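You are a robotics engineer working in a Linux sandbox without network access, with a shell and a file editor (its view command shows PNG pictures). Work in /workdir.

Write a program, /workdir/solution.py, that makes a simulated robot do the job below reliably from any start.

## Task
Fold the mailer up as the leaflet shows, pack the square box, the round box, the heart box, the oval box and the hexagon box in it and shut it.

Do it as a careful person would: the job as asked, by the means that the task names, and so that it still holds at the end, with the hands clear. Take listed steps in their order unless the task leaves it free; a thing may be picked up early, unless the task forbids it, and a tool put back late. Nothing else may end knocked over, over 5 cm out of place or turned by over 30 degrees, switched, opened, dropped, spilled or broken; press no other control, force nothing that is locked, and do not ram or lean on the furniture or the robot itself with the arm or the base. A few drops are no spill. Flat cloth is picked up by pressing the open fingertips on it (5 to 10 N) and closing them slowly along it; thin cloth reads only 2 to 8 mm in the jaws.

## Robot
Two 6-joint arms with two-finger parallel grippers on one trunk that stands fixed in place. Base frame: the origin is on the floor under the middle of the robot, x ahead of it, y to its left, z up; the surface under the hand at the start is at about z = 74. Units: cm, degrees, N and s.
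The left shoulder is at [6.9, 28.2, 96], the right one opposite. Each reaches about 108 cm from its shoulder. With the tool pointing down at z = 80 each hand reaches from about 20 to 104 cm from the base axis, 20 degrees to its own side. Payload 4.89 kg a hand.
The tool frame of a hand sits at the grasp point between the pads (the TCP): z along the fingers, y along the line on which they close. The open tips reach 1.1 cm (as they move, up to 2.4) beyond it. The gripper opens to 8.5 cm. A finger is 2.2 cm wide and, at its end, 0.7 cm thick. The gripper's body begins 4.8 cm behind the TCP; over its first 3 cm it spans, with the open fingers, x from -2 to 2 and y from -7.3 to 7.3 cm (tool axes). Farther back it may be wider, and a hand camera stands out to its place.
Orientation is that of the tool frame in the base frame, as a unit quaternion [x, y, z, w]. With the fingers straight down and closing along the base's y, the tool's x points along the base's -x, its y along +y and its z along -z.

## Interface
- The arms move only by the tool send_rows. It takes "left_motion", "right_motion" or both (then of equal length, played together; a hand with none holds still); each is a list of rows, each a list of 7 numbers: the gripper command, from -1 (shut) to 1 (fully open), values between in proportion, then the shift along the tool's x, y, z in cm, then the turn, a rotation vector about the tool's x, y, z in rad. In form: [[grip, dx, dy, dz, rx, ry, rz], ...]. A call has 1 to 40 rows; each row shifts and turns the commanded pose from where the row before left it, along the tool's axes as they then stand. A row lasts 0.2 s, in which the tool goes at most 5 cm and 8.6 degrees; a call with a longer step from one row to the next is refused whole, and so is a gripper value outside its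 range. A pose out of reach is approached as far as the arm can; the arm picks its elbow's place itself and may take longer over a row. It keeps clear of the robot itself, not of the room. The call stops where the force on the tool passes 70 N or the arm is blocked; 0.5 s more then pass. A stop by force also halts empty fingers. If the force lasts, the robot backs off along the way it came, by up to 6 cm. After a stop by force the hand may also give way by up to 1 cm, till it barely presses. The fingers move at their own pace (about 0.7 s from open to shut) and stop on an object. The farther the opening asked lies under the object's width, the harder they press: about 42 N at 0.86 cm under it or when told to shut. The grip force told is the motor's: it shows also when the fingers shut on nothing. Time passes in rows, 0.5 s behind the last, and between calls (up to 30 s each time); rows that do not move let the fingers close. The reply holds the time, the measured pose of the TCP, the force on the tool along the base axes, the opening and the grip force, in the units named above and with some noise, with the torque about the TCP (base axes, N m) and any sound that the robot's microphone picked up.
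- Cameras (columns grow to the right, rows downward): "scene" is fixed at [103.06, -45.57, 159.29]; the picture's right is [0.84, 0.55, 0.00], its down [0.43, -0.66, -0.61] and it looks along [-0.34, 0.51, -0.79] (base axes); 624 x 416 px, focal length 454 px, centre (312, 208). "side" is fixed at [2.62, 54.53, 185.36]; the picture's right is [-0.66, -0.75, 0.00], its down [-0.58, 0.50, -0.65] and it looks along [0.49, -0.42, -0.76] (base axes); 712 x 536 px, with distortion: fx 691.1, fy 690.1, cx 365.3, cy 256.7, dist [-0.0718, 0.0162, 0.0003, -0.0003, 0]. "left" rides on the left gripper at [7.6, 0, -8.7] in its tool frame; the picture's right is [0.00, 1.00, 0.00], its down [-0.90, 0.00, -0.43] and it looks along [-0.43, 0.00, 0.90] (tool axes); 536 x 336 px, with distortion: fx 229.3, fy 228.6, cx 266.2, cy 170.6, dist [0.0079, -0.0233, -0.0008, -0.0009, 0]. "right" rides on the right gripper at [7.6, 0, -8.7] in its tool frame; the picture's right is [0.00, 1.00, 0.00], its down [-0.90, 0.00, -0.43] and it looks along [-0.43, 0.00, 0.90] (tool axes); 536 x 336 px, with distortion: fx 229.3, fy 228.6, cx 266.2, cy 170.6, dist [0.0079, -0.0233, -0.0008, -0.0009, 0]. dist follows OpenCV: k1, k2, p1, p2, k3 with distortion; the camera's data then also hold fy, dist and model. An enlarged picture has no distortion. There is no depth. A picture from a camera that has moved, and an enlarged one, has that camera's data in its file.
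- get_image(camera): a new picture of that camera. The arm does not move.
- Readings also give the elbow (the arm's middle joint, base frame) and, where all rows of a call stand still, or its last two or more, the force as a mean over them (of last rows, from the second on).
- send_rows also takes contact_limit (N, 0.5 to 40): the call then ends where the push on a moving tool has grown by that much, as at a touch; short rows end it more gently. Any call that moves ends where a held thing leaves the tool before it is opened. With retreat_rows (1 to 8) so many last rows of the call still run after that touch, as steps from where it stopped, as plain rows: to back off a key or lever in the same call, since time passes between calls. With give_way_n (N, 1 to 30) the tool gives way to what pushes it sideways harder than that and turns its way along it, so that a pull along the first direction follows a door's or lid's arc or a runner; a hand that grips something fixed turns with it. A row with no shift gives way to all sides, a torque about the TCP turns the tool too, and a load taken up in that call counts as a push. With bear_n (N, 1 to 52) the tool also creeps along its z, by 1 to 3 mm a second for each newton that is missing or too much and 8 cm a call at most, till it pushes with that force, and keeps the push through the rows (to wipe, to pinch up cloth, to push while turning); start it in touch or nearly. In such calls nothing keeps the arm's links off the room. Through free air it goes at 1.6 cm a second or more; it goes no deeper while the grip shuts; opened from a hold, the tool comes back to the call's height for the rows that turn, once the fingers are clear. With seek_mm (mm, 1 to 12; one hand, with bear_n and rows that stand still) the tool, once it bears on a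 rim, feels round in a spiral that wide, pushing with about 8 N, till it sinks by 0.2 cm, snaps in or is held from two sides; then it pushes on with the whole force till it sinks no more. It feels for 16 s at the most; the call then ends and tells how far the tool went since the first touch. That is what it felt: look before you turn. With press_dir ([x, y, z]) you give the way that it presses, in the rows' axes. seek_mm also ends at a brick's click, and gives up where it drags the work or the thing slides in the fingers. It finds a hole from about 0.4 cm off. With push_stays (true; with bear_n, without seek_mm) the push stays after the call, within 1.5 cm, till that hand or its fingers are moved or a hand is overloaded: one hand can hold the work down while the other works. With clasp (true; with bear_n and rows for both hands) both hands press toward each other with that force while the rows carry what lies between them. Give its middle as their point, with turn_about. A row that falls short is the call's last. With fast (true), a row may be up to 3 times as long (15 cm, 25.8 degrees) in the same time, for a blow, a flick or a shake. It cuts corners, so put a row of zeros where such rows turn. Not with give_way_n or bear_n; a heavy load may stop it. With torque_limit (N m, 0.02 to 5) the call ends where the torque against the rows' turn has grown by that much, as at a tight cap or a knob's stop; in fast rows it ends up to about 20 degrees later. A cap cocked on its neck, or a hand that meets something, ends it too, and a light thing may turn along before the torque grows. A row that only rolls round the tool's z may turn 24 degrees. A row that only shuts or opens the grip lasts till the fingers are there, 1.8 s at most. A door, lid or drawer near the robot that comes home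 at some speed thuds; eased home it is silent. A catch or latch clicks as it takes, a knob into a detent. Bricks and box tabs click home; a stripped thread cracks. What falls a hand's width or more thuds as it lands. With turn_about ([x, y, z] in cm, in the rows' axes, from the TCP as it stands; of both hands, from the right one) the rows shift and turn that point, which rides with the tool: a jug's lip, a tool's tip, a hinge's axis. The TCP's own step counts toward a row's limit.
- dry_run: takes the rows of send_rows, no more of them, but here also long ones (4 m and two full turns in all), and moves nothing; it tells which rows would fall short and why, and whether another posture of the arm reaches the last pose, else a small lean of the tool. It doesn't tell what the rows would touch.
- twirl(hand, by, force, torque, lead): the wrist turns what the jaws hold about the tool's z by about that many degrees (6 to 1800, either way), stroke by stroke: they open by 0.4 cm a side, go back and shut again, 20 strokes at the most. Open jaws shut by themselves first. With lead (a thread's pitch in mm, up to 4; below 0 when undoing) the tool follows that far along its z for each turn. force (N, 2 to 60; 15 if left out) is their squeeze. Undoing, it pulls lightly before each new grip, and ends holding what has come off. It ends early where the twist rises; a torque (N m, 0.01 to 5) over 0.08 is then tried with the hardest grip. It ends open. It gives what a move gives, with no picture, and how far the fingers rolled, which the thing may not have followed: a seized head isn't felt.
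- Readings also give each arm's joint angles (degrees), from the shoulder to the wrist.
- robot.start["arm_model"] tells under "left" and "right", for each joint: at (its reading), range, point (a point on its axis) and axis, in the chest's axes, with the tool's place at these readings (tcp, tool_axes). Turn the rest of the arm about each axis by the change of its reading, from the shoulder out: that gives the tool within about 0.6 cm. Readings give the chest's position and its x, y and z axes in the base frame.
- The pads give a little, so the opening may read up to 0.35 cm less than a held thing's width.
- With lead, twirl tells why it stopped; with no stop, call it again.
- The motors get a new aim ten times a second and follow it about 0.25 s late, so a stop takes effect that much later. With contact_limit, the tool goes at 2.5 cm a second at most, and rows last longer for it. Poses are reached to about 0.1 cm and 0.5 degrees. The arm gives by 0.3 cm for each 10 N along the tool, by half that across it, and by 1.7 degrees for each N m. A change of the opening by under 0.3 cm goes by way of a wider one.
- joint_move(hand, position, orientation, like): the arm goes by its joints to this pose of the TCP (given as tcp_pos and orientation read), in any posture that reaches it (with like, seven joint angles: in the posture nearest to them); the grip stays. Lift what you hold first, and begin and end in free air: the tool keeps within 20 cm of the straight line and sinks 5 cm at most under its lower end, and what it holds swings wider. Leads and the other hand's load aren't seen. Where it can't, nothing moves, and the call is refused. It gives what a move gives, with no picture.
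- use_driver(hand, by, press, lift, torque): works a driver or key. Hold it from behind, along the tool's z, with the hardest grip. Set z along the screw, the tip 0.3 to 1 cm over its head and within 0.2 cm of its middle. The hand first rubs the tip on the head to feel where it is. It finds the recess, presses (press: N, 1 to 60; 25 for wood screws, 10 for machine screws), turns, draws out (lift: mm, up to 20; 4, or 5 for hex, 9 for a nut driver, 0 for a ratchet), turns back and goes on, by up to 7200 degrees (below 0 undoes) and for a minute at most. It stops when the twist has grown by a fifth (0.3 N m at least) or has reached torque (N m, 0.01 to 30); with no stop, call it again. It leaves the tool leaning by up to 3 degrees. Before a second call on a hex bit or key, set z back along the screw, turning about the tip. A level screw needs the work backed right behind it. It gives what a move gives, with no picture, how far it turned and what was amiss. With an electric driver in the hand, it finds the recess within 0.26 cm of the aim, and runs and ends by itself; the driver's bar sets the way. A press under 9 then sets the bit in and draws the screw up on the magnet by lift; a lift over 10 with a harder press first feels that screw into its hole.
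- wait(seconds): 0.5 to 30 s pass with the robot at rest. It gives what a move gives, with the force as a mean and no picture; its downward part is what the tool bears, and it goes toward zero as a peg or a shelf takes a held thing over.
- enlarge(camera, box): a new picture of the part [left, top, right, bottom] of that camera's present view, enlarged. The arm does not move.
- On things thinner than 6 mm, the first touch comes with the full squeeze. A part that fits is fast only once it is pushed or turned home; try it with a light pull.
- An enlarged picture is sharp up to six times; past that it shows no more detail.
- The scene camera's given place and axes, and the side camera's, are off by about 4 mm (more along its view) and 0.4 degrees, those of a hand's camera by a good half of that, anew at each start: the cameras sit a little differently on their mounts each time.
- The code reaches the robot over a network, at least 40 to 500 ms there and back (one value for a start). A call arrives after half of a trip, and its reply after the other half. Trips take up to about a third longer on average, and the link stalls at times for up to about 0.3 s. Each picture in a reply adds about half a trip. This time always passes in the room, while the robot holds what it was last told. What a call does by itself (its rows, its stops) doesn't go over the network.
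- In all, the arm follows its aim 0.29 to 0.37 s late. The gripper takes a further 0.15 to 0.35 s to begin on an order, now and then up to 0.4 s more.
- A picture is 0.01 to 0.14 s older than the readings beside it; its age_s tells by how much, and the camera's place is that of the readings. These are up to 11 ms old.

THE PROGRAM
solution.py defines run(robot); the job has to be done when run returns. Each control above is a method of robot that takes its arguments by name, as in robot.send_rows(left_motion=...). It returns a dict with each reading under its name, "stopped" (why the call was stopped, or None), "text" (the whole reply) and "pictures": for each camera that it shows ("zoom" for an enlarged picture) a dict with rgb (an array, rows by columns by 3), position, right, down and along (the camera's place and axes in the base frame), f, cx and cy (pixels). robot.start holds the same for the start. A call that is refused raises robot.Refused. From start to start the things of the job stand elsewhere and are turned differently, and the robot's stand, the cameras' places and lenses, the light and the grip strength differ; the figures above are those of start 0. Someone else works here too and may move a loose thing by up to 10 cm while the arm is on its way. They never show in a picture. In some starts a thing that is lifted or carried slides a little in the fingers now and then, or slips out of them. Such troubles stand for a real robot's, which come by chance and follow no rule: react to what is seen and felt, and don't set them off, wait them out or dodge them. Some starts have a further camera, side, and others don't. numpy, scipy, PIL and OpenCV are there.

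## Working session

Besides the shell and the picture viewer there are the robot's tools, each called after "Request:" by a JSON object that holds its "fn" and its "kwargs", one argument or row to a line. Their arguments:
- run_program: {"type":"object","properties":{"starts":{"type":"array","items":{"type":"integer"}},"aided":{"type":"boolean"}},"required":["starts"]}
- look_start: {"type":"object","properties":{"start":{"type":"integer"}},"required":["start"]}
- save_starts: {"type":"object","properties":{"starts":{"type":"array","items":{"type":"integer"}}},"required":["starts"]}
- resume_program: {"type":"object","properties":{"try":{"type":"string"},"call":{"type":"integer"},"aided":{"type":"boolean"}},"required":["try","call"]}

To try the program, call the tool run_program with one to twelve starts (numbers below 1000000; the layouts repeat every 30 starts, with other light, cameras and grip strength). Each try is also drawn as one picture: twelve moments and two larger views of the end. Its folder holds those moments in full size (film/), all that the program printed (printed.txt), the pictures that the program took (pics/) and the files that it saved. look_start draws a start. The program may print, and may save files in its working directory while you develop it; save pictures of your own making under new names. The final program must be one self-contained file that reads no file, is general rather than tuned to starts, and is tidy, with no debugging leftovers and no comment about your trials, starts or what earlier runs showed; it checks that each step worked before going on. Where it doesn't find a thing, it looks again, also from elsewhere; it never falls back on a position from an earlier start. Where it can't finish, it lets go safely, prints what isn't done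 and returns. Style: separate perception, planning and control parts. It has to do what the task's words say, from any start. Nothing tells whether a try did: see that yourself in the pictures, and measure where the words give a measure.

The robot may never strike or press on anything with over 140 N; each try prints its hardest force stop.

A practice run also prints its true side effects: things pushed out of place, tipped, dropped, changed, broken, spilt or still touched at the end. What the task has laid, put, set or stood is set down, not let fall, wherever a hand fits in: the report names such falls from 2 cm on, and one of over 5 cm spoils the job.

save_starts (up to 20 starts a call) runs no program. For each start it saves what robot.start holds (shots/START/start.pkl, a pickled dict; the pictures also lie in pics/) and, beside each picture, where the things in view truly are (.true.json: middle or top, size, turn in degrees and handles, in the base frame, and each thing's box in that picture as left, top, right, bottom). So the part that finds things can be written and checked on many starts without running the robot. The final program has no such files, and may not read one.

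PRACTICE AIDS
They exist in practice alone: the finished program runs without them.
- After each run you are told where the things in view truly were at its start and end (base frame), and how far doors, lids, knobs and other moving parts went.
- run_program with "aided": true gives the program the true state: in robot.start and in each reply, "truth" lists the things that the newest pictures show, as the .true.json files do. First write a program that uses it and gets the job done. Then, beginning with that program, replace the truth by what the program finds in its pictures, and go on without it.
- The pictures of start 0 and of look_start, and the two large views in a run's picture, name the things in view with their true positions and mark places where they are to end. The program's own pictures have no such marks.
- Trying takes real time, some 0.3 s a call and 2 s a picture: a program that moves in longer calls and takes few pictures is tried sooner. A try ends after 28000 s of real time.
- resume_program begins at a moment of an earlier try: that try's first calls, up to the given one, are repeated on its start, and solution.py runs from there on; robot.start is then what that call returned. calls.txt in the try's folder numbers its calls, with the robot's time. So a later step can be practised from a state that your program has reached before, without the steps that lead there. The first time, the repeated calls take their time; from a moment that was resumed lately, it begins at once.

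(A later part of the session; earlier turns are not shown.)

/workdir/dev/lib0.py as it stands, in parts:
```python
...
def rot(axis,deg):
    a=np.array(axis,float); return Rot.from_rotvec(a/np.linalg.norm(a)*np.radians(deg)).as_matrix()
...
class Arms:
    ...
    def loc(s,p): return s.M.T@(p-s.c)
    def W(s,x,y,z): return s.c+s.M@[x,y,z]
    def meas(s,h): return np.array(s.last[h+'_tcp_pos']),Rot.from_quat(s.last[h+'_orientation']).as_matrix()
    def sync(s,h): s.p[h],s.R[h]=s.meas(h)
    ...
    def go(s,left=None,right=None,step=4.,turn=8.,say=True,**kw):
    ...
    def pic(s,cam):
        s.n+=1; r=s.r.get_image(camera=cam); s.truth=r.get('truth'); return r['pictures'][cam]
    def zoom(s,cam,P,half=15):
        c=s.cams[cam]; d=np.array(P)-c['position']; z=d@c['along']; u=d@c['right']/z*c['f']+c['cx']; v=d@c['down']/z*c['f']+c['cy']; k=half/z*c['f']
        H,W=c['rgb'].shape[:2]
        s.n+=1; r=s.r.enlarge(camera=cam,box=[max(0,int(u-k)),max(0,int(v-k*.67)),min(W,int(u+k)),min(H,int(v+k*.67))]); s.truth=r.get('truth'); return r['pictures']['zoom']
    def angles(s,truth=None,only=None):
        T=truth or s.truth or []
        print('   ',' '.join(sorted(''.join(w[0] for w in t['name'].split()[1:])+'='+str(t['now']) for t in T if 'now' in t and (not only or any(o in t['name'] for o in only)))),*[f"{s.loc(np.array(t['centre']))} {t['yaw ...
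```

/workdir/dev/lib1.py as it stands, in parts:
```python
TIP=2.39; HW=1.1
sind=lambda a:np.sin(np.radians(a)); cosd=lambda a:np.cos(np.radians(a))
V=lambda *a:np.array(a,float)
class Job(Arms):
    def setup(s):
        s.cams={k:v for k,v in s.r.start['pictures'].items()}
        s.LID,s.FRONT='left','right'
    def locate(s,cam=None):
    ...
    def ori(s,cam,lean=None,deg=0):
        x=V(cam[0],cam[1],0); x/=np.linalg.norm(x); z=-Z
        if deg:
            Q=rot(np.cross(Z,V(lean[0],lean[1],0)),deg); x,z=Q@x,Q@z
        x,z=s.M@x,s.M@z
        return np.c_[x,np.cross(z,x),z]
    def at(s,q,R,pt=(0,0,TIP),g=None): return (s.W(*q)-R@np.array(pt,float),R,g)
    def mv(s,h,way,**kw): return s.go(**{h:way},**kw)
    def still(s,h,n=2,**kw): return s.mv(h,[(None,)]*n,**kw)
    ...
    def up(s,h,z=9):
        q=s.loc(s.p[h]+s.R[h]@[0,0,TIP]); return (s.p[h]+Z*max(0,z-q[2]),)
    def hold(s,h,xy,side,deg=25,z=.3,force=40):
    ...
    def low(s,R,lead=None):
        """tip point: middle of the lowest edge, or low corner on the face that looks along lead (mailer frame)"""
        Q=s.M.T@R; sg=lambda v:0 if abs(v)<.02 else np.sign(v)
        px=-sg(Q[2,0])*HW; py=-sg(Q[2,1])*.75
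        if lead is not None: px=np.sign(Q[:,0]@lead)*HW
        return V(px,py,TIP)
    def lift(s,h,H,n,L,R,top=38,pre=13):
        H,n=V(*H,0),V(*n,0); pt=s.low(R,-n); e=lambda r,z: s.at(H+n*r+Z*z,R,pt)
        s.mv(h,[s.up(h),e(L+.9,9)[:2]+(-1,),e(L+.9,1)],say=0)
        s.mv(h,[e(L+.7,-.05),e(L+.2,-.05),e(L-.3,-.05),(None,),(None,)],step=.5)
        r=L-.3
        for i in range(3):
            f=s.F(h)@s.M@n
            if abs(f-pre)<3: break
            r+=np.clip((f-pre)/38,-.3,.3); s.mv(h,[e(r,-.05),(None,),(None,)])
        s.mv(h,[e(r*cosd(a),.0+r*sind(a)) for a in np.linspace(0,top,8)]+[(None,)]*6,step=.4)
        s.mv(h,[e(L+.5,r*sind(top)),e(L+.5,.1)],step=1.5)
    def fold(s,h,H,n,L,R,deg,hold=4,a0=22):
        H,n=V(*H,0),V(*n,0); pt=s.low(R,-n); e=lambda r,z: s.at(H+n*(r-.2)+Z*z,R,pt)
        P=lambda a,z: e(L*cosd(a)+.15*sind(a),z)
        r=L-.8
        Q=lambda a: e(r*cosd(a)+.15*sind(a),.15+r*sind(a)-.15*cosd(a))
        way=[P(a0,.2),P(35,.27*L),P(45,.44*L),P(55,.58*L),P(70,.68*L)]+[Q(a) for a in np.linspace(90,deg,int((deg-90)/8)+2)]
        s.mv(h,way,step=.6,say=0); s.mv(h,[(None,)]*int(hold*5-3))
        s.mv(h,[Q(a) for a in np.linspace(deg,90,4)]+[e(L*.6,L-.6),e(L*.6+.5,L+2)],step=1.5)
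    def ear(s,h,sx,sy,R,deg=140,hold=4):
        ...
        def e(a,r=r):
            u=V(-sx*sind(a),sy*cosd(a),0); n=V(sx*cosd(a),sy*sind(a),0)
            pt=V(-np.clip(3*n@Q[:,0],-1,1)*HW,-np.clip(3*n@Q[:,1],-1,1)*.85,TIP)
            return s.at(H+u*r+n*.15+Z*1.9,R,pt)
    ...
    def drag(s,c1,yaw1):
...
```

View /workdir/pics/m.png

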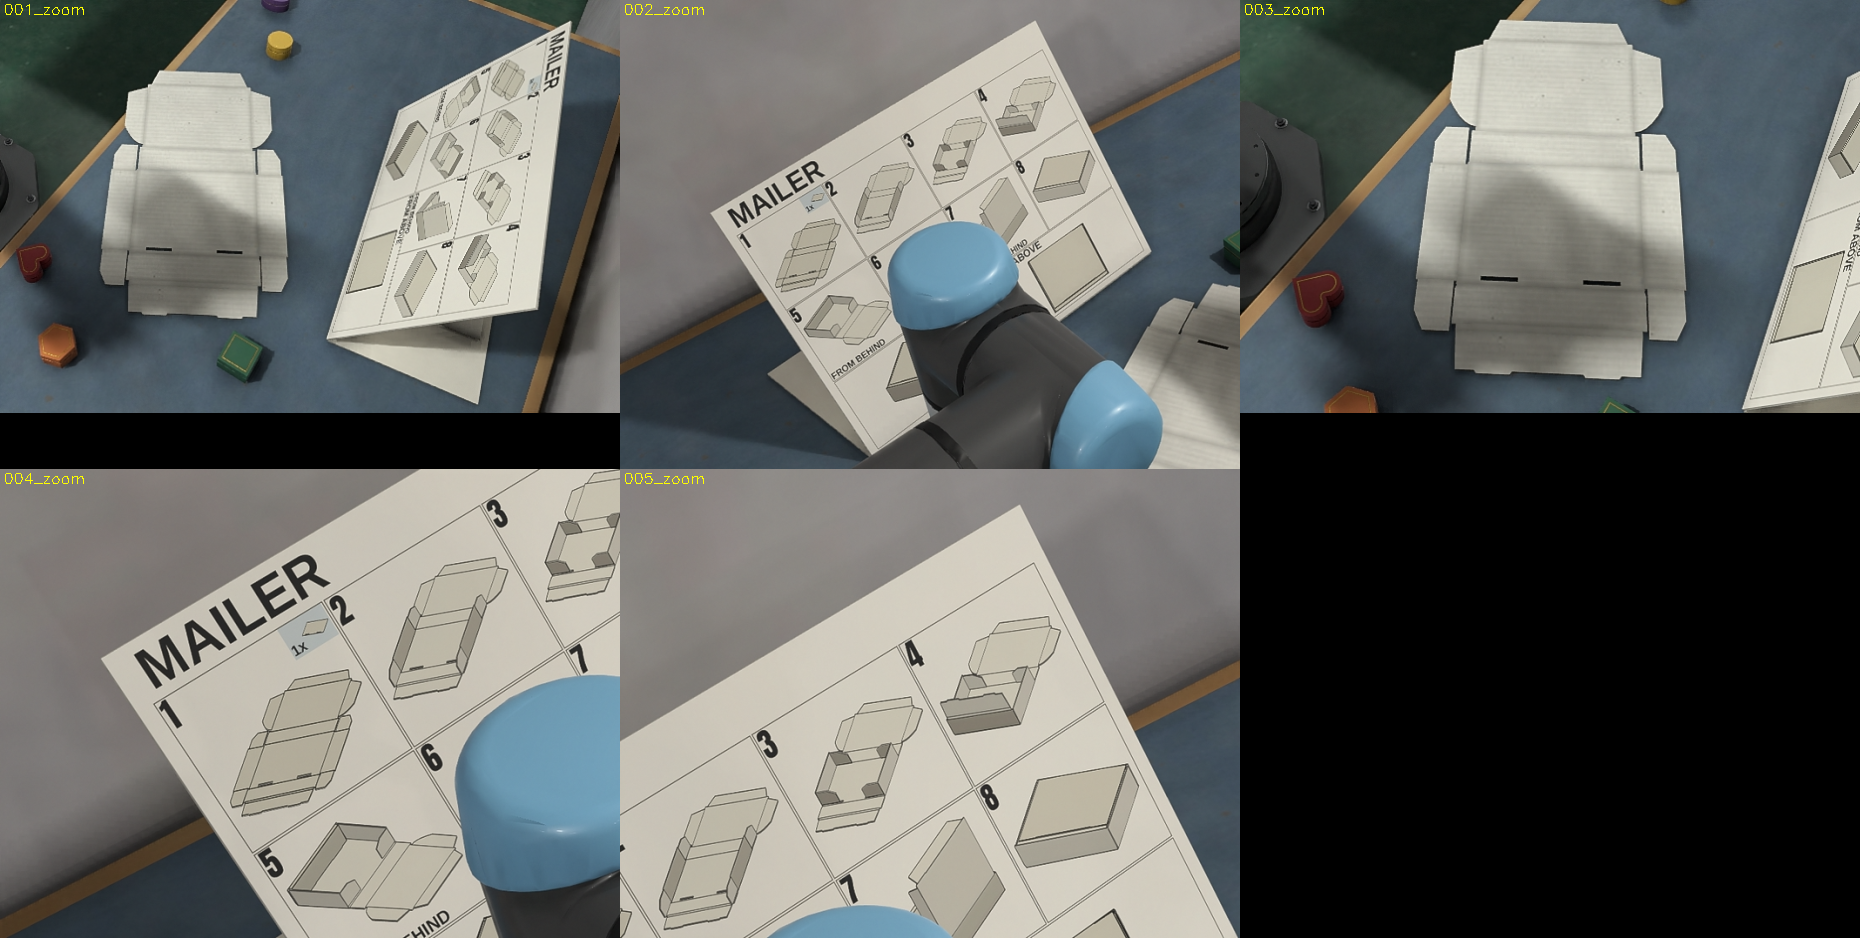

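```bash
cd /workdir; cat > dev/ck.py <<'EOF'
import pickle,base64
def stages(A,steps):
    """steps: list of (name,fn); resumes after RESUME name when STATE is set"""
    i0=0
    if STATE:
        st=pickle.loads(base64.b64decode(STATE)); A.__dict__.update(st)
        i0=[n for n,_ in steps].index(FROM)
    for n,f in steps[i0:]:
        pickle.dump({k:v for k,v in A.__dict__.items() if k not in('r','last','truth')},open(f'ck_{n}.pkl','wb'))
        print(f'==== {n} (resume at call {A.n})'); f(A)
        if n==UNTIL: break
    pickle.dump({k:v for k,v in A.__dict__.items() if k not in('r','last','truth')},open(f'ck_END.pkl','wb')); print('END at call',A.n)
EOF
cat > build.py <<'EOF'
"""build.py exp.py [until] [try ckname [from]]"""
import sys,base64,pickle,glob
exp=sys.argv[1]; until=sys.argv[2] if len(sys.argv)>2 else ''
st='';fr=''
if len(sys.argv)>3:
    d=glob.glob(f'runs/{sys.argv[3]}*')[0]; b=open(f'{d}/ck_{sys.argv[4]}.pkl','rb').read(); st=base64.b64encode(b).decode(); fr=sys.argv[5] if len(sys.argv)>5 else sys.argv[4]
    print('resume',d[5:],'call',pickle.loads(b)['n'])
src=''.join(open(f).read() for f in('dev/lib0.py','dev/lib1.py','dev/ck.py',exp))
open('solution.py','w').write(src+f'\nSTATE={st!r}\nFROM={fr!r}\nUNTIL={until!r}\n')
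EOF
python3 - <<'EOF'
import re
s=open('/workdir/dev/lib1.py').read()
s=s.replace("s.cams={k:v for k,v in s.r.start['pictures'].items()}","s.cams={k:{a:(b if a!='rgb' else np.zeros(b.shape[:2]+(0,))) for a,b in v.items()} for k,v in s.r.start.get('pictures',{}).items()}")
s=s.replace("s.mv(h,[e(r*cosd(a),.0+r*sind(a)) for a in np.linspace(0,top,8)]+[(None,)]*6,step=.4)","s.mv(h,[e(r*cosd(a),.0+r*sind(a)) for a in np.linspace(0,6,3)]+[(None,)]*2,step=.4)\n        s.mv(h,[e(r*cosd(a),.0+r*sind(a)) for a in np.linspace(6,top,8)]+[(None,)]*6,step=.4)")
s=s.replace("if abs(f-pre)<3: break","if abs(f-pre)<pre*.12: break").replace("(f-pre)/38,-.3,.3","(f-pre)/25,-.4,.4")
open('/workdir/dev/lib1.py','w').write(s)
EOF
cat > dev/e6.py <<'EOF'
def s_drag(A):
    A.locate(); L,F=A.LID,A.FRONT
    A.watch=['side','ear']
    A.drag(V(70,-10,74),0)
    A.go(**{F:[A.at((0,-12,20),A.ori((0,-1),(0,-1),20),g=1)]},say=0); A.locate(F)
def s_sides(A):
    L,F=A.LID,A.FRONT
    A.hold(L,(0,5.5),1,force=45)
    R=A.ori((-1,0),(0,-1),30)
    for sx in(-1,1):
        A.lift(F,(sx*9.15,2),(sx,0),4.1,R,pre=18)
        A.fold(F,(sx*9.15,0),(sx,0),4.1,R,134)
def s_ears(A):
    L,F=A.LID,A.FRONT
    for sx in(-1,1): A.ear(F,sx,-1,A.ori((0,-1),(0,-1),15))
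    A.mv(L,[A.up(L),A.at((0,16,12),A.ori((0,1)))],say=0)
    A.hold(F,(0,-3),-1,force=20)
    for sx in(-1,1): A.ear(L,sx,1,A.ori((0,1),(0,1),15))
    A.mv(F,[A.up(F),A.at((0,-14,16),A.ori((0,-1),(0,-1),20),g=1)],say=0); A.pic(F); A.angles()
def run(robot):
    A=Job(robot); A.setup()
    stages(A,[('drag',s_drag),('sides',s_sides),('ears',s_ears)])
EOF
python3 build.py dev/e6.py
```

```text
(no output)
```

Request:
{"fn": "run_program", "kwargs": {
  "starts": [5],
  "aided": true
}}

```text
start 5: the program ran to its end; ended at 142 s after 49 calls; force stops 0; side effects: none; picture: runs/014_start5/film.png
truly, at the start (base frame, cm): mailer middle [73.7, -2.5, 74.1], turned 0.0 degrees; square box middle [66.2, -36.5, 75.5], turned -59.0 degrees; mailer inside top [73.7, -2.3, 74.3], turned 0.0 degrees; round box middle [92.2, 17.1, 75.5], turned 73.0 degrees; heart box middle [89.2, -29.6, 75.3], turned 21.0 degrees; oval box middle [83.8, 35.6, 75.4], turned -90.0 degrees; hexagon box middle [74.8, -29.4, 75.5], turned 115.0 degrees; mailer left lid wing middle [63.5, 15.7, 74.1], turned to 0.0 degrees (shut 90.0, open 0.0); mailer lid flap middle [73.7, 23.7, 74.1], turned to 0.0 degrees (shut 90.0, open 0.0); mailer lid middle [73.7, 15.5, 74.1], turned to 0.0 degrees (shut 90.0, open 0.0); mailer left back ear middle [62.5, 6.7, 74.1], turned to 0.0 degrees (shut 90.0, open 0.0); mailer inner wall middle [73.7, -16.4, 74.1], turned to 0.0 degrees (shut 90.0, open 0.0); mailer wall top middle [73.7, -14.1, 74.1], turned to -0.0 degrees (shut 90.0, open 0.0); mailer back wall middle [73.7, 6.8, 74.1], turned to -0.0 degrees (shut 90.0, open 0.0); mailer front wall middle [73.7, -11.7, 74.1], turned to -0.0 degrees (shut 90.0, open 0.0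); mailer left front ear middle [62.5, -11.8, 74.1], turned to -0.0 degrees (shut 90.0, open 0.0)
truly, at the end (base frame, cm): mailer middle [71.1, -8.2, 74.1], turned -1.0 degrees; square box middle [66.2, -36.5, 75.5], turned -59.0 degrees; mailer inside top [71.1, -8.0, 74.3], turned -1.0 degrees; round box middle [92.2, 17.1, 75.5], turned 73.0 degrees; heart box middle [89.2, -29.6, 75.3], turned 21.0 degrees; oval box middle [83.8, 35.6, 75.4], turned -90.0 degrees; hexagon box middle [74.8, -29.4, 75.5], turned 115.0 degrees; mailer right back ear middle [78.8, -1.0, 76.8], turned to 77.4 degrees (shut 90.0, open 0.0); mailer back wall middle [71.2, 1.0, 74.2], turned to 0.0 degrees (shut 90.0, open 0.0); mailer right lid wing middle [81.5, 9.9, 74.2], turned to 0.3 degrees (shut 90.0, open 0.0); mailer right side middle [80.8, -8.3, 76.1], turned to 72.3 degrees (shut 90.0, open 0.0); mailer lid middle [71.3, 9.7, 74.2], turned to -0.0 degrees (shut 90.0, open 0.0); mailer left back ear middle [63.6, -0.8, 76.8], turned to 79.0 degrees (shut 90.0, open 0.0); mailer inner wall middle [70.9, -22.1, 74.2], turned to -0.0 degrees (shut 90.0, open 0.0); mailer wall top middle [70.9, -19.8, 74.2], turned to -0.0 degrees (shut 90.0, open 0.0); mailer right front ear middle [78.4, -15.6, 76.9], turned to 78.1 degrees (shut 90.0, open 0.0)
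truly, parts that move: mailer left lid wing turns from 90 (shut) to 0 (open) degrees: 0 at the start, 0 to 0.2 on the way, 0.2 at the end; mailer lid flap turns from 90 (shut) to 0 (open) degrees: 0 at the start, 0 to 0.3 on the way, 0.3 at the end; mailer lid turns from 90 (shut) to 0 (open) degrees: 0 at the start, -0.2 to 0 on the way, -0 at the end; mailer left back ear turns from 90 (shut) to 0 (open) degrees: 0 at the start, 0 to 137.8 on the way, 79 at the end; mailer inner wall turns from 90 (shut) to 0 (open) degrees: 0 at the start, 0 to 0 on the way, -0 at the end; mailer wall top turns from 90 (shut) to 0 (open) degrees: -0 at the start, -0 to -0 on the way, -0 at the end; mailer back wall turns from 90 (shut) to 0 (open) degrees: -0 at the start, -0 to 0.3 on the way, 0 at the end; mailer front wall turns from 90 (shut) to 0 (open) degrees: -0 at the start, -0 to -0 on the way, 0 at the end
fe=0.0 rs=4.0 [0.1 0.  0.1] 0.0 0
[23] t=54.1 r p=[14.21  1.14  2.65] err=[ 0.54 -0.31  0.26] re=1.3 F=[17.6 -0.2  0.9] o=0.0 
    lbe=0.2 ls=74.1 rbe=0.3 rfe=0.0 rs=4.4 [0.  0.  0.1] 0.0 0
[24] t=55.9 r p=[14.09  1.14  2.95] err=[ 0.44 -0.31  0.15] re=1.0 F=[15.2 -0.9 -1. ] o=0.0 
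    lbe=0.2 ls=74.1 rbe=0.3 rfe=0.0 rs=8.8 [-0.1  0.   0.1] -1.0 0
[25] t=59.5 r p=[13.27  1.15  4.88] err=[ 0.33 -0.3   0.33] re=0.6 F=[ 9.7 -3.4  2.8] o=0.0 
    lbe=0.2 ls=74.1 rbe=0.3 rfe=0.0 rs=38.5 [-0.1  0.   0.1] -1.0 0
[26] t=61.1 r p=[14.84  1.44  2.52] err=[-0.01 -0.01 -0.02] re=0.1 F=[-0.3  0.5 -0.4] o=0.0 
    lbe=0.2 ls=74.1 rbe=0.3 rfe=0.0 rs=16.0 [-0.1  0.   0.1] -1.0 0
[28] t=70.4 r p=[ 7.9  -0.71  5.19] err=[ 0.03 -0.16  0.12] re=0.3 F=[2.4 0.8 1.7] o=0.0 
    lbe=0.2 ls=74.1 rbe=0.0 rfe=0.0 rs=130.1 [-0.1  0.   0.1] -1.0 0
[29] t=73.7 r p=[12.87 -0.56  8.54] err=[-0.14 -0.01 -0.  ] re=0.0 F=[-0.3  0.1 -0.7] o=0.0 
    lbe=0.2 ls=74.1 rbe=-0.1 rfe=0.0 rs=74.5 [-0.1  0.   0.1] -1.0 0
==== ears (resume at call 29)
[31] t=86.4 r p=[-6.44 -5.95  3.93] err=[-0.13 -0.16  0.01] re=0.2 F=[ 0.6 -0.7  0.1] o=0.0 
    lbe=0.2 lfe=134.3 ls=73.0 rbe=-0.1 rs=74.5 [-0.1  0.   0.1] -1.0 0
[32] t=89.3 r p=[ -7.36 -10.39  10.94] err=[-0.15 -0.16  0.02] re=0.2 F=[-0.8 -0.3  0.6] o=0.0 
    lbe=0.2 lfe=76.9 ls=73.0 rbe=-0.1 rs=74.5 [-0.1  0.   0.1] -1.0 0
[34] t=99.7 r p=[ 6.25 -6.01  4.  ] err=[-0.06 -0.22  0.08] re=0.2 F=[ 0.4 -0.8 -0.8] o=0.0 
    lbe=0.2 ls=73.0 rbe=-0.1 rfe=136.4 rs=73.2 [-0.1  0.   0.1] -1.0 0
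[35] t=102.5 r p=[  7.18 -10.3   10.97] err=[-0.03 -0.07  0.05] re=0.2 F=[-0.4  0.1 -0.4] o=0.0 
    lbe=0.2 ls=73.0 rbe=-0.1 rfe=78.2 rs=73.2 [-0.1  0.   0.1] -1.0 0
hold 3 [ 0.2  0.4 18.9] [ 0.02 -2.16  0.7 ]
[43] t=122.8 l p=[-6.42  5.79  3.95] err=[-0.11 -0.    0.03] re=0.2 F=[ 1.  -0.3  0.3] o=0.0 
    lbe=137.8 lfe=76.8 ls=74.1 rfe=78.1 rs=73.1 [-0.2  0.   0.1] -1.0 0
[44] t=125.6 l p=[-7.42 10.21 11.  ] err=[-0.21 -0.02  0.08] re=0.2 F=[ 0.  -0.3 -1.3] o=0.0 
    lbe=79.0 lfe=76.8 ls=73.3 rfe=78.1 rs=73.1 [-0.2  0.   0.1] -1.0 0
[46] t=136.1 l p=[6.15 5.8  3.99] err=[-0.16  0.01  0.07] re=0.2 F=[-1.7  0.3 -0.4] o=0.0 
    lfe=76.8 ls=73.3 rbe=135.2 rfe=78.1 rs=72.3 [-0.2  0.   0.1] -1.0 0
[47] t=138.9 l p=[ 7.02 10.23 10.96] err=[-0.19 -0.    0.04] re=0.2 F=[0.4 0.1 0.9] o=0.0 
    lfe=76.8 ls=73.3 rbe=77.4 rfe=78.1 rs=72.3 [-0.2  0.   0.1] -1.0 0
    bw=0.0 iw=-0.0 l=-0.0 lbe=79.0 rbe=77.4 rfe=78.1 rlw=0.3 rs=72.3 wt=-0.0 [-0.2  0.   0.1] -1.0 0
END at call 49
```

```bash
cd /workdir; head -40 runs/014_start5/printed.txt; ls runs/014_start5 runs/014_start5/pics
```

```text
==== drag (resume at call 0)
located [73.7 -2.5 74. ] 0.0
[2] t=5.3 l p=[-0.01 18.76  2.88] err=[-0.01 -0.02  0.41] re=0.2 F=[-2.4 -0.5 10.2] o=0.0 
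[2] t=5.3 r p=[ 0.02 -2.74  2.89] err=[0.02 0.04 0.42] re=0.3 F=[-1.9 -0.4  8.1] o=0.0 
    rs=0.0 [0.  0.  0.1] 0.0 0
[3] t=9.1 l p=[ 0.12 18.93  2.88] err=[0.12 0.15 0.41] re=0.4 F=[ 1.9  5.1 10.1] o=0.0 
[3] t=9.1 r p=[ 0.03 -2.79  2.9 ] err=[ 0.03 -0.01  0.43] re=0.5 F=[0.4 3.1 7.9] o=0.0 
    lfe=0.0 ls=0.2 [1.3 1.8 0.1] 0.0 0
[4] t=10.5 l p=[ 0.04 18.85 10.74] err=[0.04 0.07 0.12] re=0.2 F=[ 0.7 -0.6  0.5] o=0.0 
[4] t=10.5 r p=[-0.09 -2.87 10.58] err=[-0.09 -0.09 -0.04] re=0.1 F=[ 0.1 -0.1 -0.8] o=0.0 
    lfe=0.0 ls=0.2 [1.3 1.8 0.2] 0.0 0
located [71.3 -8.2 74. ] 0.0
==== sides (resume at call 6)
hold 2 [-2.7 -0.6 38.9] [-0.12  4.42  0.69]
[12] t=25.9 r p=[-14.31   1.35   2.33] err=[-0.26 -0.1  -0.06] re=0.6 F=[-9.6 -3.   0.4] o=0.0 
    lbe=0.3 lfe=0.0 ls=0.2 rbe=0.2 rs=0.2 [0.  0.  0.1] 0.0 0
[13] t=27.3 r p=[-14.2    1.36   2.32] err=[-0.49 -0.09 -0.07] re=1.0 F=[-16.7  -4.6   2.6] o=0.0 
    lbe=0.3 lfe=0.0 ls=0.1 rbe=0.2 rs=0.2 [0.1 0.  0.1] 0.0 0
[14] t=29.2 r p=[-14.14   1.39   2.58] err=[-0.44 -0.06 -0.23] re=1.0 F=[-14.5  -2.2   0. ] o=0.0 
    lbe=0.3 lfe=0.0 ls=3.8 rbe=0.2 rs=0.2 [0.1 0.  0.1] 0.0 0
[15] t=32.8 r p=[-13.37   1.37   4.58] err=[-0.39 -0.08  0.  ] re=0.8 F=[-12.8  -3.    2.7] o=0.0 
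    lbe=0.3 lfe=0.0 ls=34.2 rbe=0.2 rs=0.2 [0.2 0.  0.1] 0.0 0
[16] t=34.4 r p=[-14.82   1.39   2.45] err=[ 0.03 -0.06 -0.09] re=0.1 F=[-0.1 -0.2 -0.3] o=0.0 
    lbe=0.3 lfe=0.0 ls=13.3 rbe=0.3 rs=0.2 [0.2 0.  0.1] 0.0 0
[18] t=43.6 r p=[-8.01 -0.62  4.99] err=[-0.14 -0.07 -0.08] re=0.3 F=[-3.6  0.1  1.5] o=0.0 
    lbe=0.2 lfe=0.0 ls=129.5 rbe=0.3 rs=0.2 [0.2 0.  0.1] 0.0 0
[19] t=46.0 r p=[-13.04  -0.67   8.44] err=[-0.03 -0.12 -0.1 ] re=0.0 F=[ 0.1 -0.4 -1.1] o=0.0 
    lbe=0.2 lfe=0.0 ls=74.1 rbe=0.3 rs=0.2 [0.2 0.  0.1] 0.0 0
[21] t=51.2 r p=[14.43  1.22  2.51] err=[ 0.38 -0.23  0.12] re=0.7 F=[11.8  1.   0.1] o=0.0 
    lbe=0.2 ls=74.1 rbe=0.3 rfe=0.0 rs=2.5 [0.1 0.  0.1] 0.0 0
[22] t=52.7 r p=[14.31  1.2   2.63] err=[ 0.51 -0.25  0.24] re=1.0 F=[14.7  0.3  0.2] o=0.0 
    lbe=0.2 ls=74.1 rbe=0.3 rfe=0.0 rs=4.0 [0.1 0.  0.1] 0.0 0
[23] t=54.1 r p=[14.21  1.14  2.65] err=[ 0.54 -0.31  0.26] re=1.3 F=[17.6 -0.2  0.9] o=0.0 
    lbe=0.2 ls=74.1 rbe=0.3 rfe=0.0 rs=4.4 [0.  0.  0.1] 0.0 0
[24] t=55.9 r p=[14.09  1.14  2.95] err=[ 0.44 -0.31  0.15] re=1.0 F=[15.2 -0.9 -1. ] o=0.0 
    lbe=0.2 ls=74.1 rbe=0.3 rfe=0.0 rs=8.8 [-0.1  0.   0.1] -1.0 0
[25] t=59.5 r p=[13.27  1.15  4.88] err=[ 0.33 -0.3   0.33] re=0.6 F=[ 9.7 -3.4  2.8] o=0.0 
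    lbe=0.2 ls=74.1 rbe=0.3 rfe=0.0 rs=38.5 [-0.1  0.   0.1] -1.0 0
[26] t=61.1 r p=[14.84  1.44  2.52] err=[-0.01 -0.01 -0.02] re=0.1 F=[-0.3  0.5 -0.4] o=0.0 
    lbe=0.2 ls=74.1 rbe=0.3 rfe=0.0 rs=16.0 [-0.1  0.   0.1] -1.0 0
runs/014_start5:
calls.txt
ck_END.pkl
ck_drag.pkl
ck_ears.pkl
ck_sides.pkl
film
film.png
pics
printed.txt
solution.py

runs/014_start5/pics:
000_left.json
000_left.png
000_right.json
000_right.png
000_scene.json
000_scene.png
000_side.json
000_side.png
008_right.json
008_right.png
068_right.json
068_right.png
```

View /workdir/runs/014_start5/film.png

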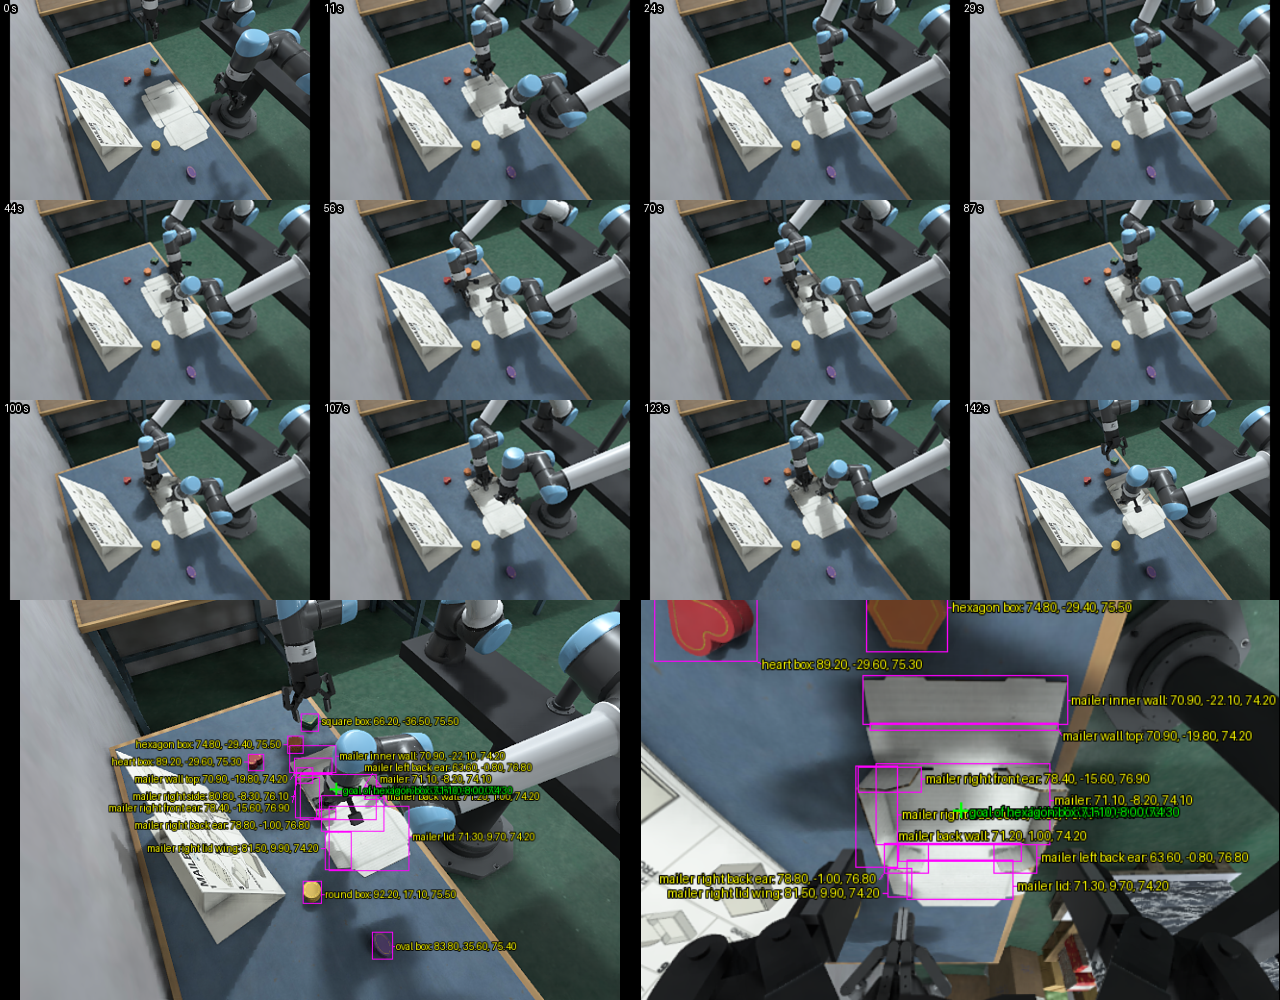

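```bash
cd /workdir; cat > dev/e7.py <<'EOF'
exec_base=1
def s_front(A):
    L,F=A.LID,A.FRONT
    A.locate(); A.watch=['wall','front ear','side']
    A.hold(L,(0,3.5),1,force=30)
    R=A.ori((0,-1),(0,-1),0); h=F; pt=V(-HW,0,TIP)
    H,n=V(-.5,-7.15,0),V(0,-1,0); Ln=8.75; e=lambda r,z,R=R: A.at(H+n*r+Z*z,R,pt)
    A.mv(h,[A.up(h),e(Ln+.7,9)[:2]+(-1,),e(Ln+.7,1)],say=0)
    A.mv(h,[e(Ln+.7,.0),e(Ln+.2,.0),e(Ln-.3,.0),(None,),(None,)],step=.5)
    r=Ln-.3; pre=10
    for i in range(3):
        f=A.F(h)@A.M@n
        if abs(f-pre)<pre*.15: break
        r+=np.clip((f-pre)/25,-.4,.4); A.mv(h,[e(r,0),(None,),(None,)])
    A.mv(h,[e(r*cosd(a),r*sind(a)) for a in np.linspace(0,25,9)]+[(None,)]*2,step=.5)
    R2=A.ori((0,-1),(0,-1),20)
    A.mv(h,[e(Ln*cosd(a)+.1,Ln*sind(a)-d) for a,d in((35,.5),(45,.8),(55,1),(65,1.1))]+[e(.2,7.6,R2),(None,),(None,)],step=.8)
    arc=lambda a,r=3.4:e(-r*sind(a)+.15*cosd(a),4.25+r*cosd(a)+.15*sind(a),R2)
    A.mv(h,[arc(a) for a in(15,30,45)]+[(None,)]*2,step=.8)
    A.mv(h,[arc(a) for a in(60,75,90)]+[(None,)]*2,step=.8)
    A.zoom('scene',A.W(0,-7,3),12)
    A.e=None
def s_over(A):
    h=A.FRONT; R=A.ori((0,-1),(0,-1),0);pt=V(-HW,0,TIP)
    e=lambda y,z: A.at((-.5,y,z),R,pt)
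    for y,z in((-2.4,4.4),(-2.4,3.4),(-2.7,2.6),(-3.1,2.0)):
        A.mv(h,[e(y,z)]+[(None,)]*3,step=.6)
    A.zoom('scene',A.W(0,-7,3),12)
    A.still(h,15)
    A.mv(h,[e(-2.4,4),e(-3,8),e(-6,12)],step=1.2)
    A.zoom('scene',A.W(0,-7,3),12); A.angles()
def run(robot):
    A=Job(robot); A.setup()
    stages(A,[('front',s_front),('over',s_over)])
EOF
python3 build.py dev/e7.py - 014 END front
```

```text
resume 014_start5 call 49
```

Request:
{"fn": "resume_program", "kwargs": {
  "try": "014_start5",
  "call": 49,
  "aided": true
}}

```text
start 5: the program ran to its end; ended at 177 s after 20 calls; force stops 0; side effects: mailer is still touched; picture: runs/015_start5/film.png
truly, at the start (base frame, cm): mailer middle [73.7, -2.5, 74.1], turned 0.0 degrees; square box middle [66.2, -36.5, 75.5], turned -59.0 degrees; mailer inside top [73.7, -2.3, 74.3], turned 0.0 degrees; round box middle [92.2, 17.1, 75.5], turned 73.0 degrees; heart box middle [89.2, -29.6, 75.3], turned 21.0 degrees; oval box middle [83.8, 35.6, 75.4], turned -90.0 degrees; hexagon box middle [74.8, -29.4, 75.5], turned 115.0 degrees; mailer left lid wing middle [63.5, 15.7, 74.1], turned to 0.0 degrees (shut 90.0, open 0.0); mailer lid flap middle [73.7, 23.7, 74.1], turned to 0.0 degrees (shut 90.0, open 0.0); mailer lid middle [73.7, 15.5, 74.1], turned to 0.0 degrees (shut 90.0, open 0.0); mailer left back ear middle [62.5, 6.7, 74.1], turned to 0.0 degrees (shut 90.0, open 0.0); mailer inner wall middle [73.7, -16.4, 74.1], turned to 0.0 degrees (shut 90.0, open 0.0); mailer wall top middle [73.7, -14.1, 74.1], turned to -0.0 degrees (shut 90.0, open 0.0); mailer back wall middle [73.7, 6.8, 74.1], turned to -0.0 degrees (shut 90.0, open 0.0); mailer front wall middle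 [73.7, -11.7, 74.1], turned to -0.0 degrees (shut 90.0, open 0.0); mailer left front ear middle [62.5, -11.8, 74.1], turned to -0.0 degrees (shut 90.0, open 0.0)
truly, at the end (base frame, cm): mailer middle [71.1, -8.1, 74.1], turned 0.0 degrees; square box middle [66.2, -36.5, 75.5], turned -59.0 degrees; mailer inside top [71.1, -8.0, 74.3], turned 0.0 degrees; round box middle [92.2, 17.1, 75.5], turned 73.0 degrees; heart box middle [89.2, -29.6, 75.3], turned 21.0 degrees; oval box middle [83.8, 35.6, 75.4], turned -90.0 degrees; hexagon box middle [74.8, -29.4, 75.5], turned 115.0 degrees; mailer back wall middle [71.2, 1.1, 74.1], turned to 0.1 degrees (shut 90.0, open 0.0); mailer left side middle [59.9, -8.1, 74.2], turned to 1.0 degrees (shut 90.0, open 0.0); mailer right side middle [82.4, -8.2, 74.2], turned to 0.2 degrees (shut 90.0, open 0.0); mailer left back ear middle [60.0, 1.1, 74.2], turned to 0.6 degrees (shut 90.0, open 0.0); mailer right back ear middle [82.4, 1.0, 74.2], turned to 0.3 degrees (shut 90.0, open 0.0); mailer front wall middle [71.1, -17.4, 74.2], turned to 0.5 degrees (shut 90.0, open 0.0); mailer lid middle [71.2, 9.8, 74.2], turned to -0.1 degrees (shut 90.0, open 0.0); mailer wall top middle [71.1, -19.7, 74.2], turned to -0.5 degrees (shut 90.0, open 0.0); mailer inner wall middle [71.1, -22.1, 74.2], turned to -0.4 degrees (shut 90.0, open 0.0)
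truly, parts that move: mailer left lid wing turns from 90 (shut) to 0 (open) degrees: 0 at the start, 0 to 0.2 on the way, 0.2 at the end; mailer lid flap turns from 90 (shut) to 0 (open) degrees: 0 at the start, 0 to 0.3 on the way, 0.2 at the end; mailer lid turns from 90 (shut) to 0 (open) degrees: 0 at the start, -0.3 to 0 on the way, -0.1 at the end; mailer left back ear turns from 90 (shut) to 0 (open) degrees: 0 at the start, 0 to 0.6 on the way, 0.6 at the end; mailer inner wall turns from 90 (shut) to 0 (open) degrees: 0 at the start, -0.5 to 10.9 on the way, -0.4 at the end; mailer wall top turns from 90 (shut) to 0 (open) degrees: -0 at the start, -0.5 to 12.1 on the way, -0.5 at the end; mailer back wall turns from 90 (shut) to 0 (open) degrees: -0 at the start, -0 to 0.3 on the way, 0.1 at the end; mailer front wall turns from 90 (shut) to 0 (open) degrees: -0 at the start, -0 to 12 on the way, 0.5 at the end
==== front (resume at call 49)
located [71.1 -8.2 74. ] -0.3183066114513906
hold 2 [-2.1  -0.41 26.3 ] [-0.07  2.52  0.71]
[55] t=149.4 r p=[ -0.53 -16.88   2.44] err=[-0.03 -0.18  0.05] re=0.3 F=[ 1.21 -2.19 -0.3 ] o=0.0 
    bw=0.1 fw=0.3 iw=-0.0 lfe=0.1 ls=1.0 rs=0.2 wt=-0.0 [0.  0.  0.1] 0.0 0
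[56] t=150.8 r p=[ -0.55 -16.84   2.41] err=[-0.05 -0.46  0.02] re=0.8 F=[  1.26 -10.49  -0.5 ] o=0.0 
    bw=0.1 fw=-0.0 iw=-0.0 lfe=0.1 ls=1.0 rs=0.2 wt=-0.0 [0.  0.  0.1] 0.0 0
[57] t=153.8 r p=[ -0.55 -16.     5.83] err=[-0.05 -0.38  0.  ] re=0.6 F=[-1.15 -8.81  2.6 ] o=0.0 
    bw=0.1 fw=12.0 iw=10.9 lfe=0.1 ls=1.0 rs=0.2 wt=12.1 [-0.   0.1  0.1] 0.0 0
[58] t=157.4 r p=[-0.54 -9.41  9.61] err=[-0.04 -0.21  0.14] re=0.2 F=[-0.1 -0.2 -0.1] o=0.0 
    bw=0.1 fw=0.5 iw=-0.5 lfe=0.1 ls=1.0 rs=0.2 wt=-0.5 [-0.   0.1  0.1] 0.0 0
[59] t=159.8 r p=[-0.57 -6.92  8.6 ] err=[-0.07 -0.22 -0.03] re=0.2 F=[-0.5  0.5  0.5] o=0.0 
    bw=0.1 fw=0.5 iw=-0.5 lfe=0.1 ls=1.0 rs=0.2 wt=-0.5 [-0.   0.1  0.1] 0.0 0
[60] t=162.2 r p=[-0.48 -5.74  6.21] err=[ 0.02 -0.14 -0.06] re=0.2 F=[-0.5 -0.5  0.2] o=0.0 
    bw=0.1 fw=0.5 iw=-0.5 lfe=0.1 ls=1.0 rs=0.2 wt=-0.5 [-0.   0.1  0.1] 0.0 0
==== over (resume at call 61)
[62] t=164.7 r p=[-0.58 -3.71  6.75] err=[-0.08 -0.21 -0.04] re=0.2 F=[ 0.3  0.3 -0.3] o=0.0 
    bw=0.1 fw=0.5 iw=-0.4 lfe=0.1 ls=1.0 rs=0.2 wt=-0.5 [-0.   0.1  0.1] 0.0 0
[63] t=166.5 r p=[-0.55 -3.76  5.78] err=[-0.05 -0.26 -0.01] re=0.2 F=[0.8 0.1 0. ] o=0.0 
    bw=0.1 fw=0.5 iw=-0.4 lfe=0.1 ls=1.0 rs=0.2 wt=-0.5 [-0.   0.1  0.1] 0.0 0
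[64] t=168.3 r p=[-0.59 -4.06  4.95] err=[-0.09 -0.26 -0.04] re=0.2 F=[-0.1  0.1 -0.6] o=0.0 
    bw=0.1 fw=0.5 iw=-0.4 lfe=0.1 ls=1.0 rs=0.2 wt=-0.5 [-0.   0.1  0.1] 0.0 0
[65] t=170.1 r p=[-0.58 -4.43  4.37] err=[-0.08 -0.23 -0.02] re=0.2 F=[-0.1 -0.2 -0.3] o=0.0 
    bw=0.1 fw=0.5 iw=-0.4 lfe=0.1 ls=1.0 rs=0.2 wt=-0.5 [-0.   0.1  0.1] 0.0 0
[67] t=174.2 r p=[-0.58 -4.43  4.37] err=[-0.08 -0.23 -0.02] re=0.2 F=[ 0.49  0.9  -0.4 ] o=0.0 
    bw=0.1 fw=0.5 iw=-0.4 lfe=0.1 ls=1.0 rs=0.2 wt=-0.5 [-0.   0.1  0.1] 0.0 0
[68] t=177.2 r p=[-0.54 -7.27 14.3 ] err=[-0.04 -0.17 -0.09] re=0.1 F=[-0.6 -0.2  0.2] o=0.0 
    bw=0.1 fw=0.5 iw=-0.4 ls=1.0 rs=0.2 wt=-0.5 [-0.   0.1  0.1] 0.0 0
    bw=0.1 fw=0.5 iw=-0.4 l=-0.1 lbe=0.6 ls=1.0 rbe=0.3 rs=0.2 wt=-0.5 [-0.   0.1  0.1] 0.0 0
END at call 69
```

View /workdir/runs/015_start5/film.png

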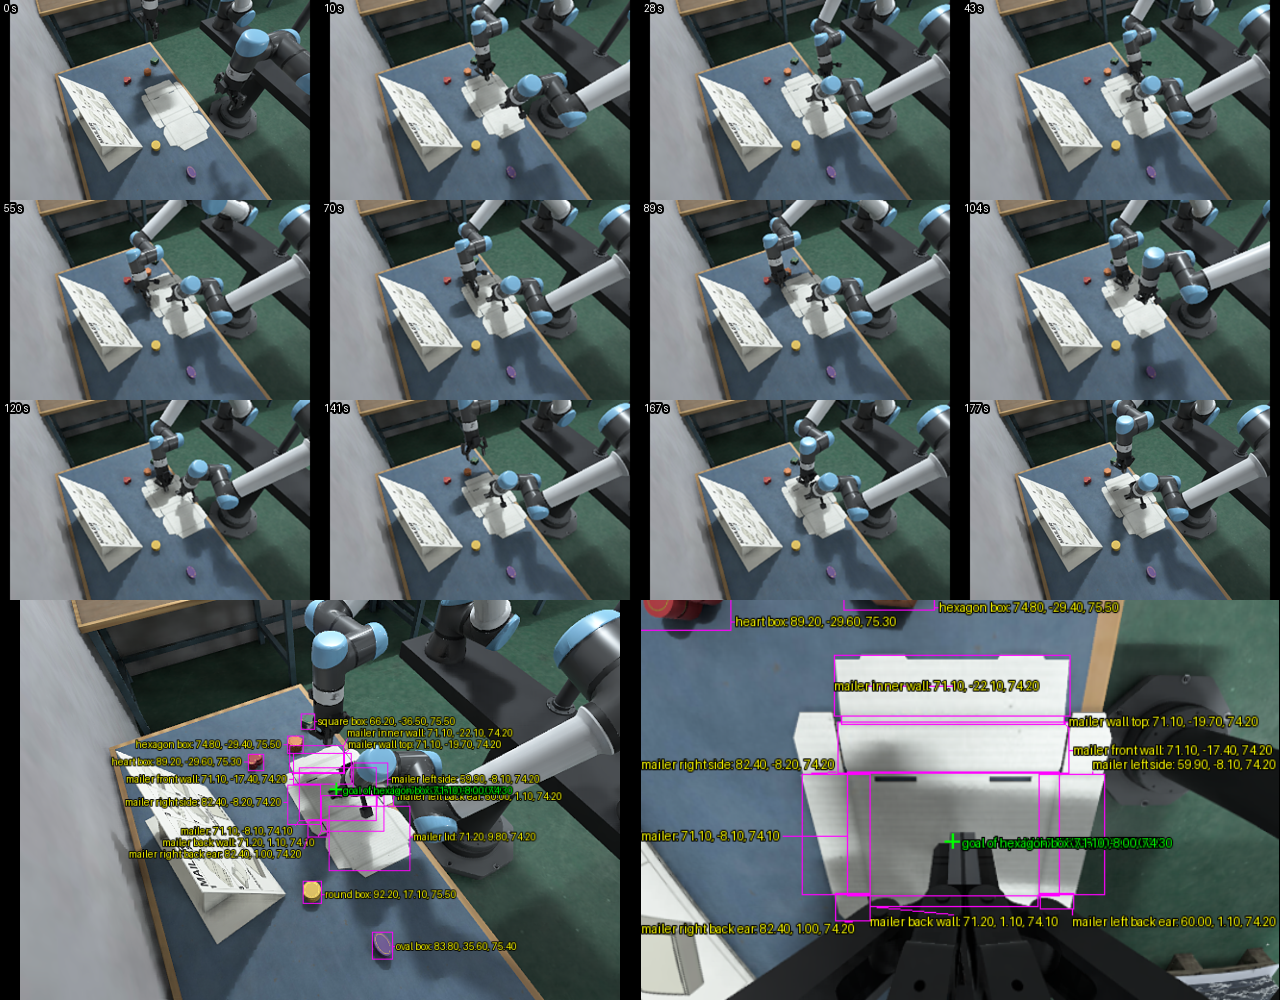

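```bash
cd /workdir; paste runs/014_start5/calls.txt runs/015_start5/calls.txt | head -60; ls runs/015_start5/film
```

```text
1 3.6 s send_rows	1 3.6 s send_rows
2 5.3 s send_rows	2 5.3 s send_rows
3 9.1 s send_rows	3 9.0 s send_rows
4 10.5 s send_rows	4 10.4 s send_rows
5 12.1 s send_rows	5 12.0 s send_rows
6 12.3 s get_image	6 12.2 s get_image
7 14.4 s send_rows	7 14.2 s send_rows
8 16.2 s send_rows	8 16.0 s send_rows
9 17.6 s send_rows	9 17.4 s send_rows
10 19.0 s send_rows	10 18.8 s send_rows
11 23.7 s send_rows	11 22.7 s send_rows
12 25.9 s send_rows	12 24.9 s send_rows
13 27.3 s send_rows	13 26.3 s send_rows
14 29.2 s send_rows	14 28.1 s send_rows
15 32.8 s send_rows	15 32.6 s send_rows
16 34.4 s send_rows	16 34.2 s send_rows
17 39.4 s send_rows	17 39.1 s send_rows
18 43.6 s send_rows	18 43.3 s send_rows
19 46.0 s send_rows	19 45.7 s send_rows
20 49.0 s send_rows	20 48.7 s send_rows
21 51.2 s send_rows	21 50.8 s send_rows
22 52.7 s send_rows	22 52.2 s send_rows
23 54.1 s send_rows	23 53.7 s send_rows
24 55.9 s send_rows	24 55.5 s send_rows
25 59.5 s send_rows	25 59.0 s send_rows
26 61.1 s send_rows	26 60.6 s send_rows
27 66.2 s send_rows	27 65.6 s send_rows
28 70.4 s send_rows	28 69.8 s send_rows
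29 73.7 s send_rows	29 72.1 s send_rows
30 78.4 s send_rows	30 76.1 s send_rows
31 86.4 s send_rows	31 84.1 s send_rows
32 89.3 s send_rows	32 86.8 s send_rows
33 91.7 s send_rows	33 89.3 s send_rows
34 99.7 s send_rows	34 97.3 s send_rows
35 102.5 s send_rows	35 100.0 s send_rows
36 104.7 s send_rows	36 102.4 s send_rows
37 106.7 s send_rows	37 104.4 s send_rows
38 108.3 s send_rows	38 105.9 s send_rows
39 109.8 s send_rows	39 107.3 s send_rows
40 111.2 s send_rows	40 108.8 s send_rows
41 112.6 s send_rows	41 110.2 s send_rows
42 114.8 s send_rows	42 112.3 s send_rows
43 122.8 s send_rows	43 120.3 s send_rows
44 125.6 s send_rows	44 123.1 s send_rows
45 128.0 s send_rows	45 125.5 s send_rows
46 136.1 s send_rows	46 133.5 s send_rows
47 138.9 s send_rows	47 136.3 s send_rows
48 142.0 s send_rows	48 138.5 s send_rows
49 142.2 s get_image	49 138.6 s get_image
	50 140.7 s send_rows
	51 142.5 s send_rows
	52 143.9 s send_rows
	53 145.3 s send_rows
	54 147.4 s send_rows
	55 149.4 s send_rows
	56 150.8 s send_rows
	57 153.8 s send_rows
	58 157.4 s send_rows
	59 159.8 s send_rows
	60 162.2 s send_rows
00_0s.png
01_10s.png
02_28s.png
03_43s.png
04_55s.png
05_70s.png
06_89s.png
07_104s.png
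08_120s.png
09_141s.png
10_167s.png
11_177s.png
```

```bash
cd /workdir; cat > dev/e8.py <<'EOF'
def ang(A,name):
    T={t['name']:t for t in A.last.get('truth') or []}
    return T['mailer '+name]['now'] if 'mailer '+name in T else np.nan
def trial(A,h,sx,R,pt,g,pre,z0,label):
    H,n=V(sx*9.15,0,0),V(sx,0,0); L=4.1; e=lambda r,z: A.at(H+n*r+Z*z,R,pt,g); nm='right side' if sx>0 else 'left side'
    def tip(): p,Q=A.meas(h); q=A.loc(p+Q@pt); return V((q-H)@n,q[2])
    def rep(): return f"[r,z={tip()} Fn={A.F(h)@A.M@n:.1f} Fz={A.F(h)[2]:.1f} a={ang(A,nm)}]"
    A.mv(h,[e(L+.7,1.5),e(L+.7,.5)],say=0)
    A.mv(h,[e(L+.6,z0),e(L+.2,z0),e(L-.3,z0),(None,),(None,)],step=.5,say=0)
    r=L-.3
    for i in range(3):
        f=A.F(h)@A.M@n
        if abs(f-pre)<pre*.12: break
        r+=np.clip((f-pre)/25,-.4,.4); A.mv(h,[e(r,z0),(None,),(None,)],say=0)
    o=[rep()]
    for a0,a1 in((0,6),(6,15)):
        A.mv(h,[e(r*cosd(a),z0+r*sind(a)) for a in np.linspace(a0,a1,4)[1:]]+[(None,)]*2,step=.4,say=0); o.append(rep())
    A.mv(h,[e(L+.7,1.2)],say=0)
    T={t['name']:t for t in A.last['truth']}; m=T['mailer']
    print(label,sx,pre,z0,*o,'rest',ang(A,nm),A.loc(V(*m['centre']))[:2],m['yaw'])
    A.c=V(*m['centre'][:2],74); A.M=rot(Z,m['yaw'])
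def s_test(A):
    A.locate(); L,F=A.LID,A.FRONT
    A.go(**{F:[A.at((0,-12,20),A.ori((0,-1),(0,-1),20),g=1)]},say=0); A.pic(F)
    A.hold(L,(0,6.5),1,force=45)
    for sx in(1,-1):
        R=A.ori((0,-1)); A.mv(F,[A.up(F),A.at((sx*13,-2,9),R)],say=0); A.pic(F)
        var=[]
        R=A.ori((-1,0),(0,-1),30); var.append(('side30',R,A.low(R,V(-sx,0,0)),-1))
        R=A.ori((-1,0),(0,-1),3); var.append(('side3',R,A.low(R,V(-sx,0,0)),-1))
        R=A.ori((0,-1),(0,-1),20); Q=A.M.T@R; var.append(('back20',R,V(HW,-np.sign(Q[0,1])*sx*.75,TIP),-1))
        R=A.ori((0,-1),(0,-1),20); R=rot(A.M@Y,sx*6)@R; Q=A.M.T@R; var.append(('pad20',R,V(HW,np.sign(Q[0,1])*sx*4.25,1.1),1))
        for lab,R,pt,g in var:
            A.mv(F,[A.up(F,4),A.at((sx*14,0,4),R,pt,g)],say=0)
            for pre,z0 in((12,-.05),(18,-.05),(12,-.2),(18,-.2)):
                try: trial(A,F,sx,R,pt,g,pre,z0,lab)
                except RuntimeError: A.sync(F); print(lab,'short'); break
def run(robot):
    A=Job(robot); A.setup()
    stages(A,[('test',s_test)])
EOF
python3 build.py dev/e8.py
```

```text
(no output)
```

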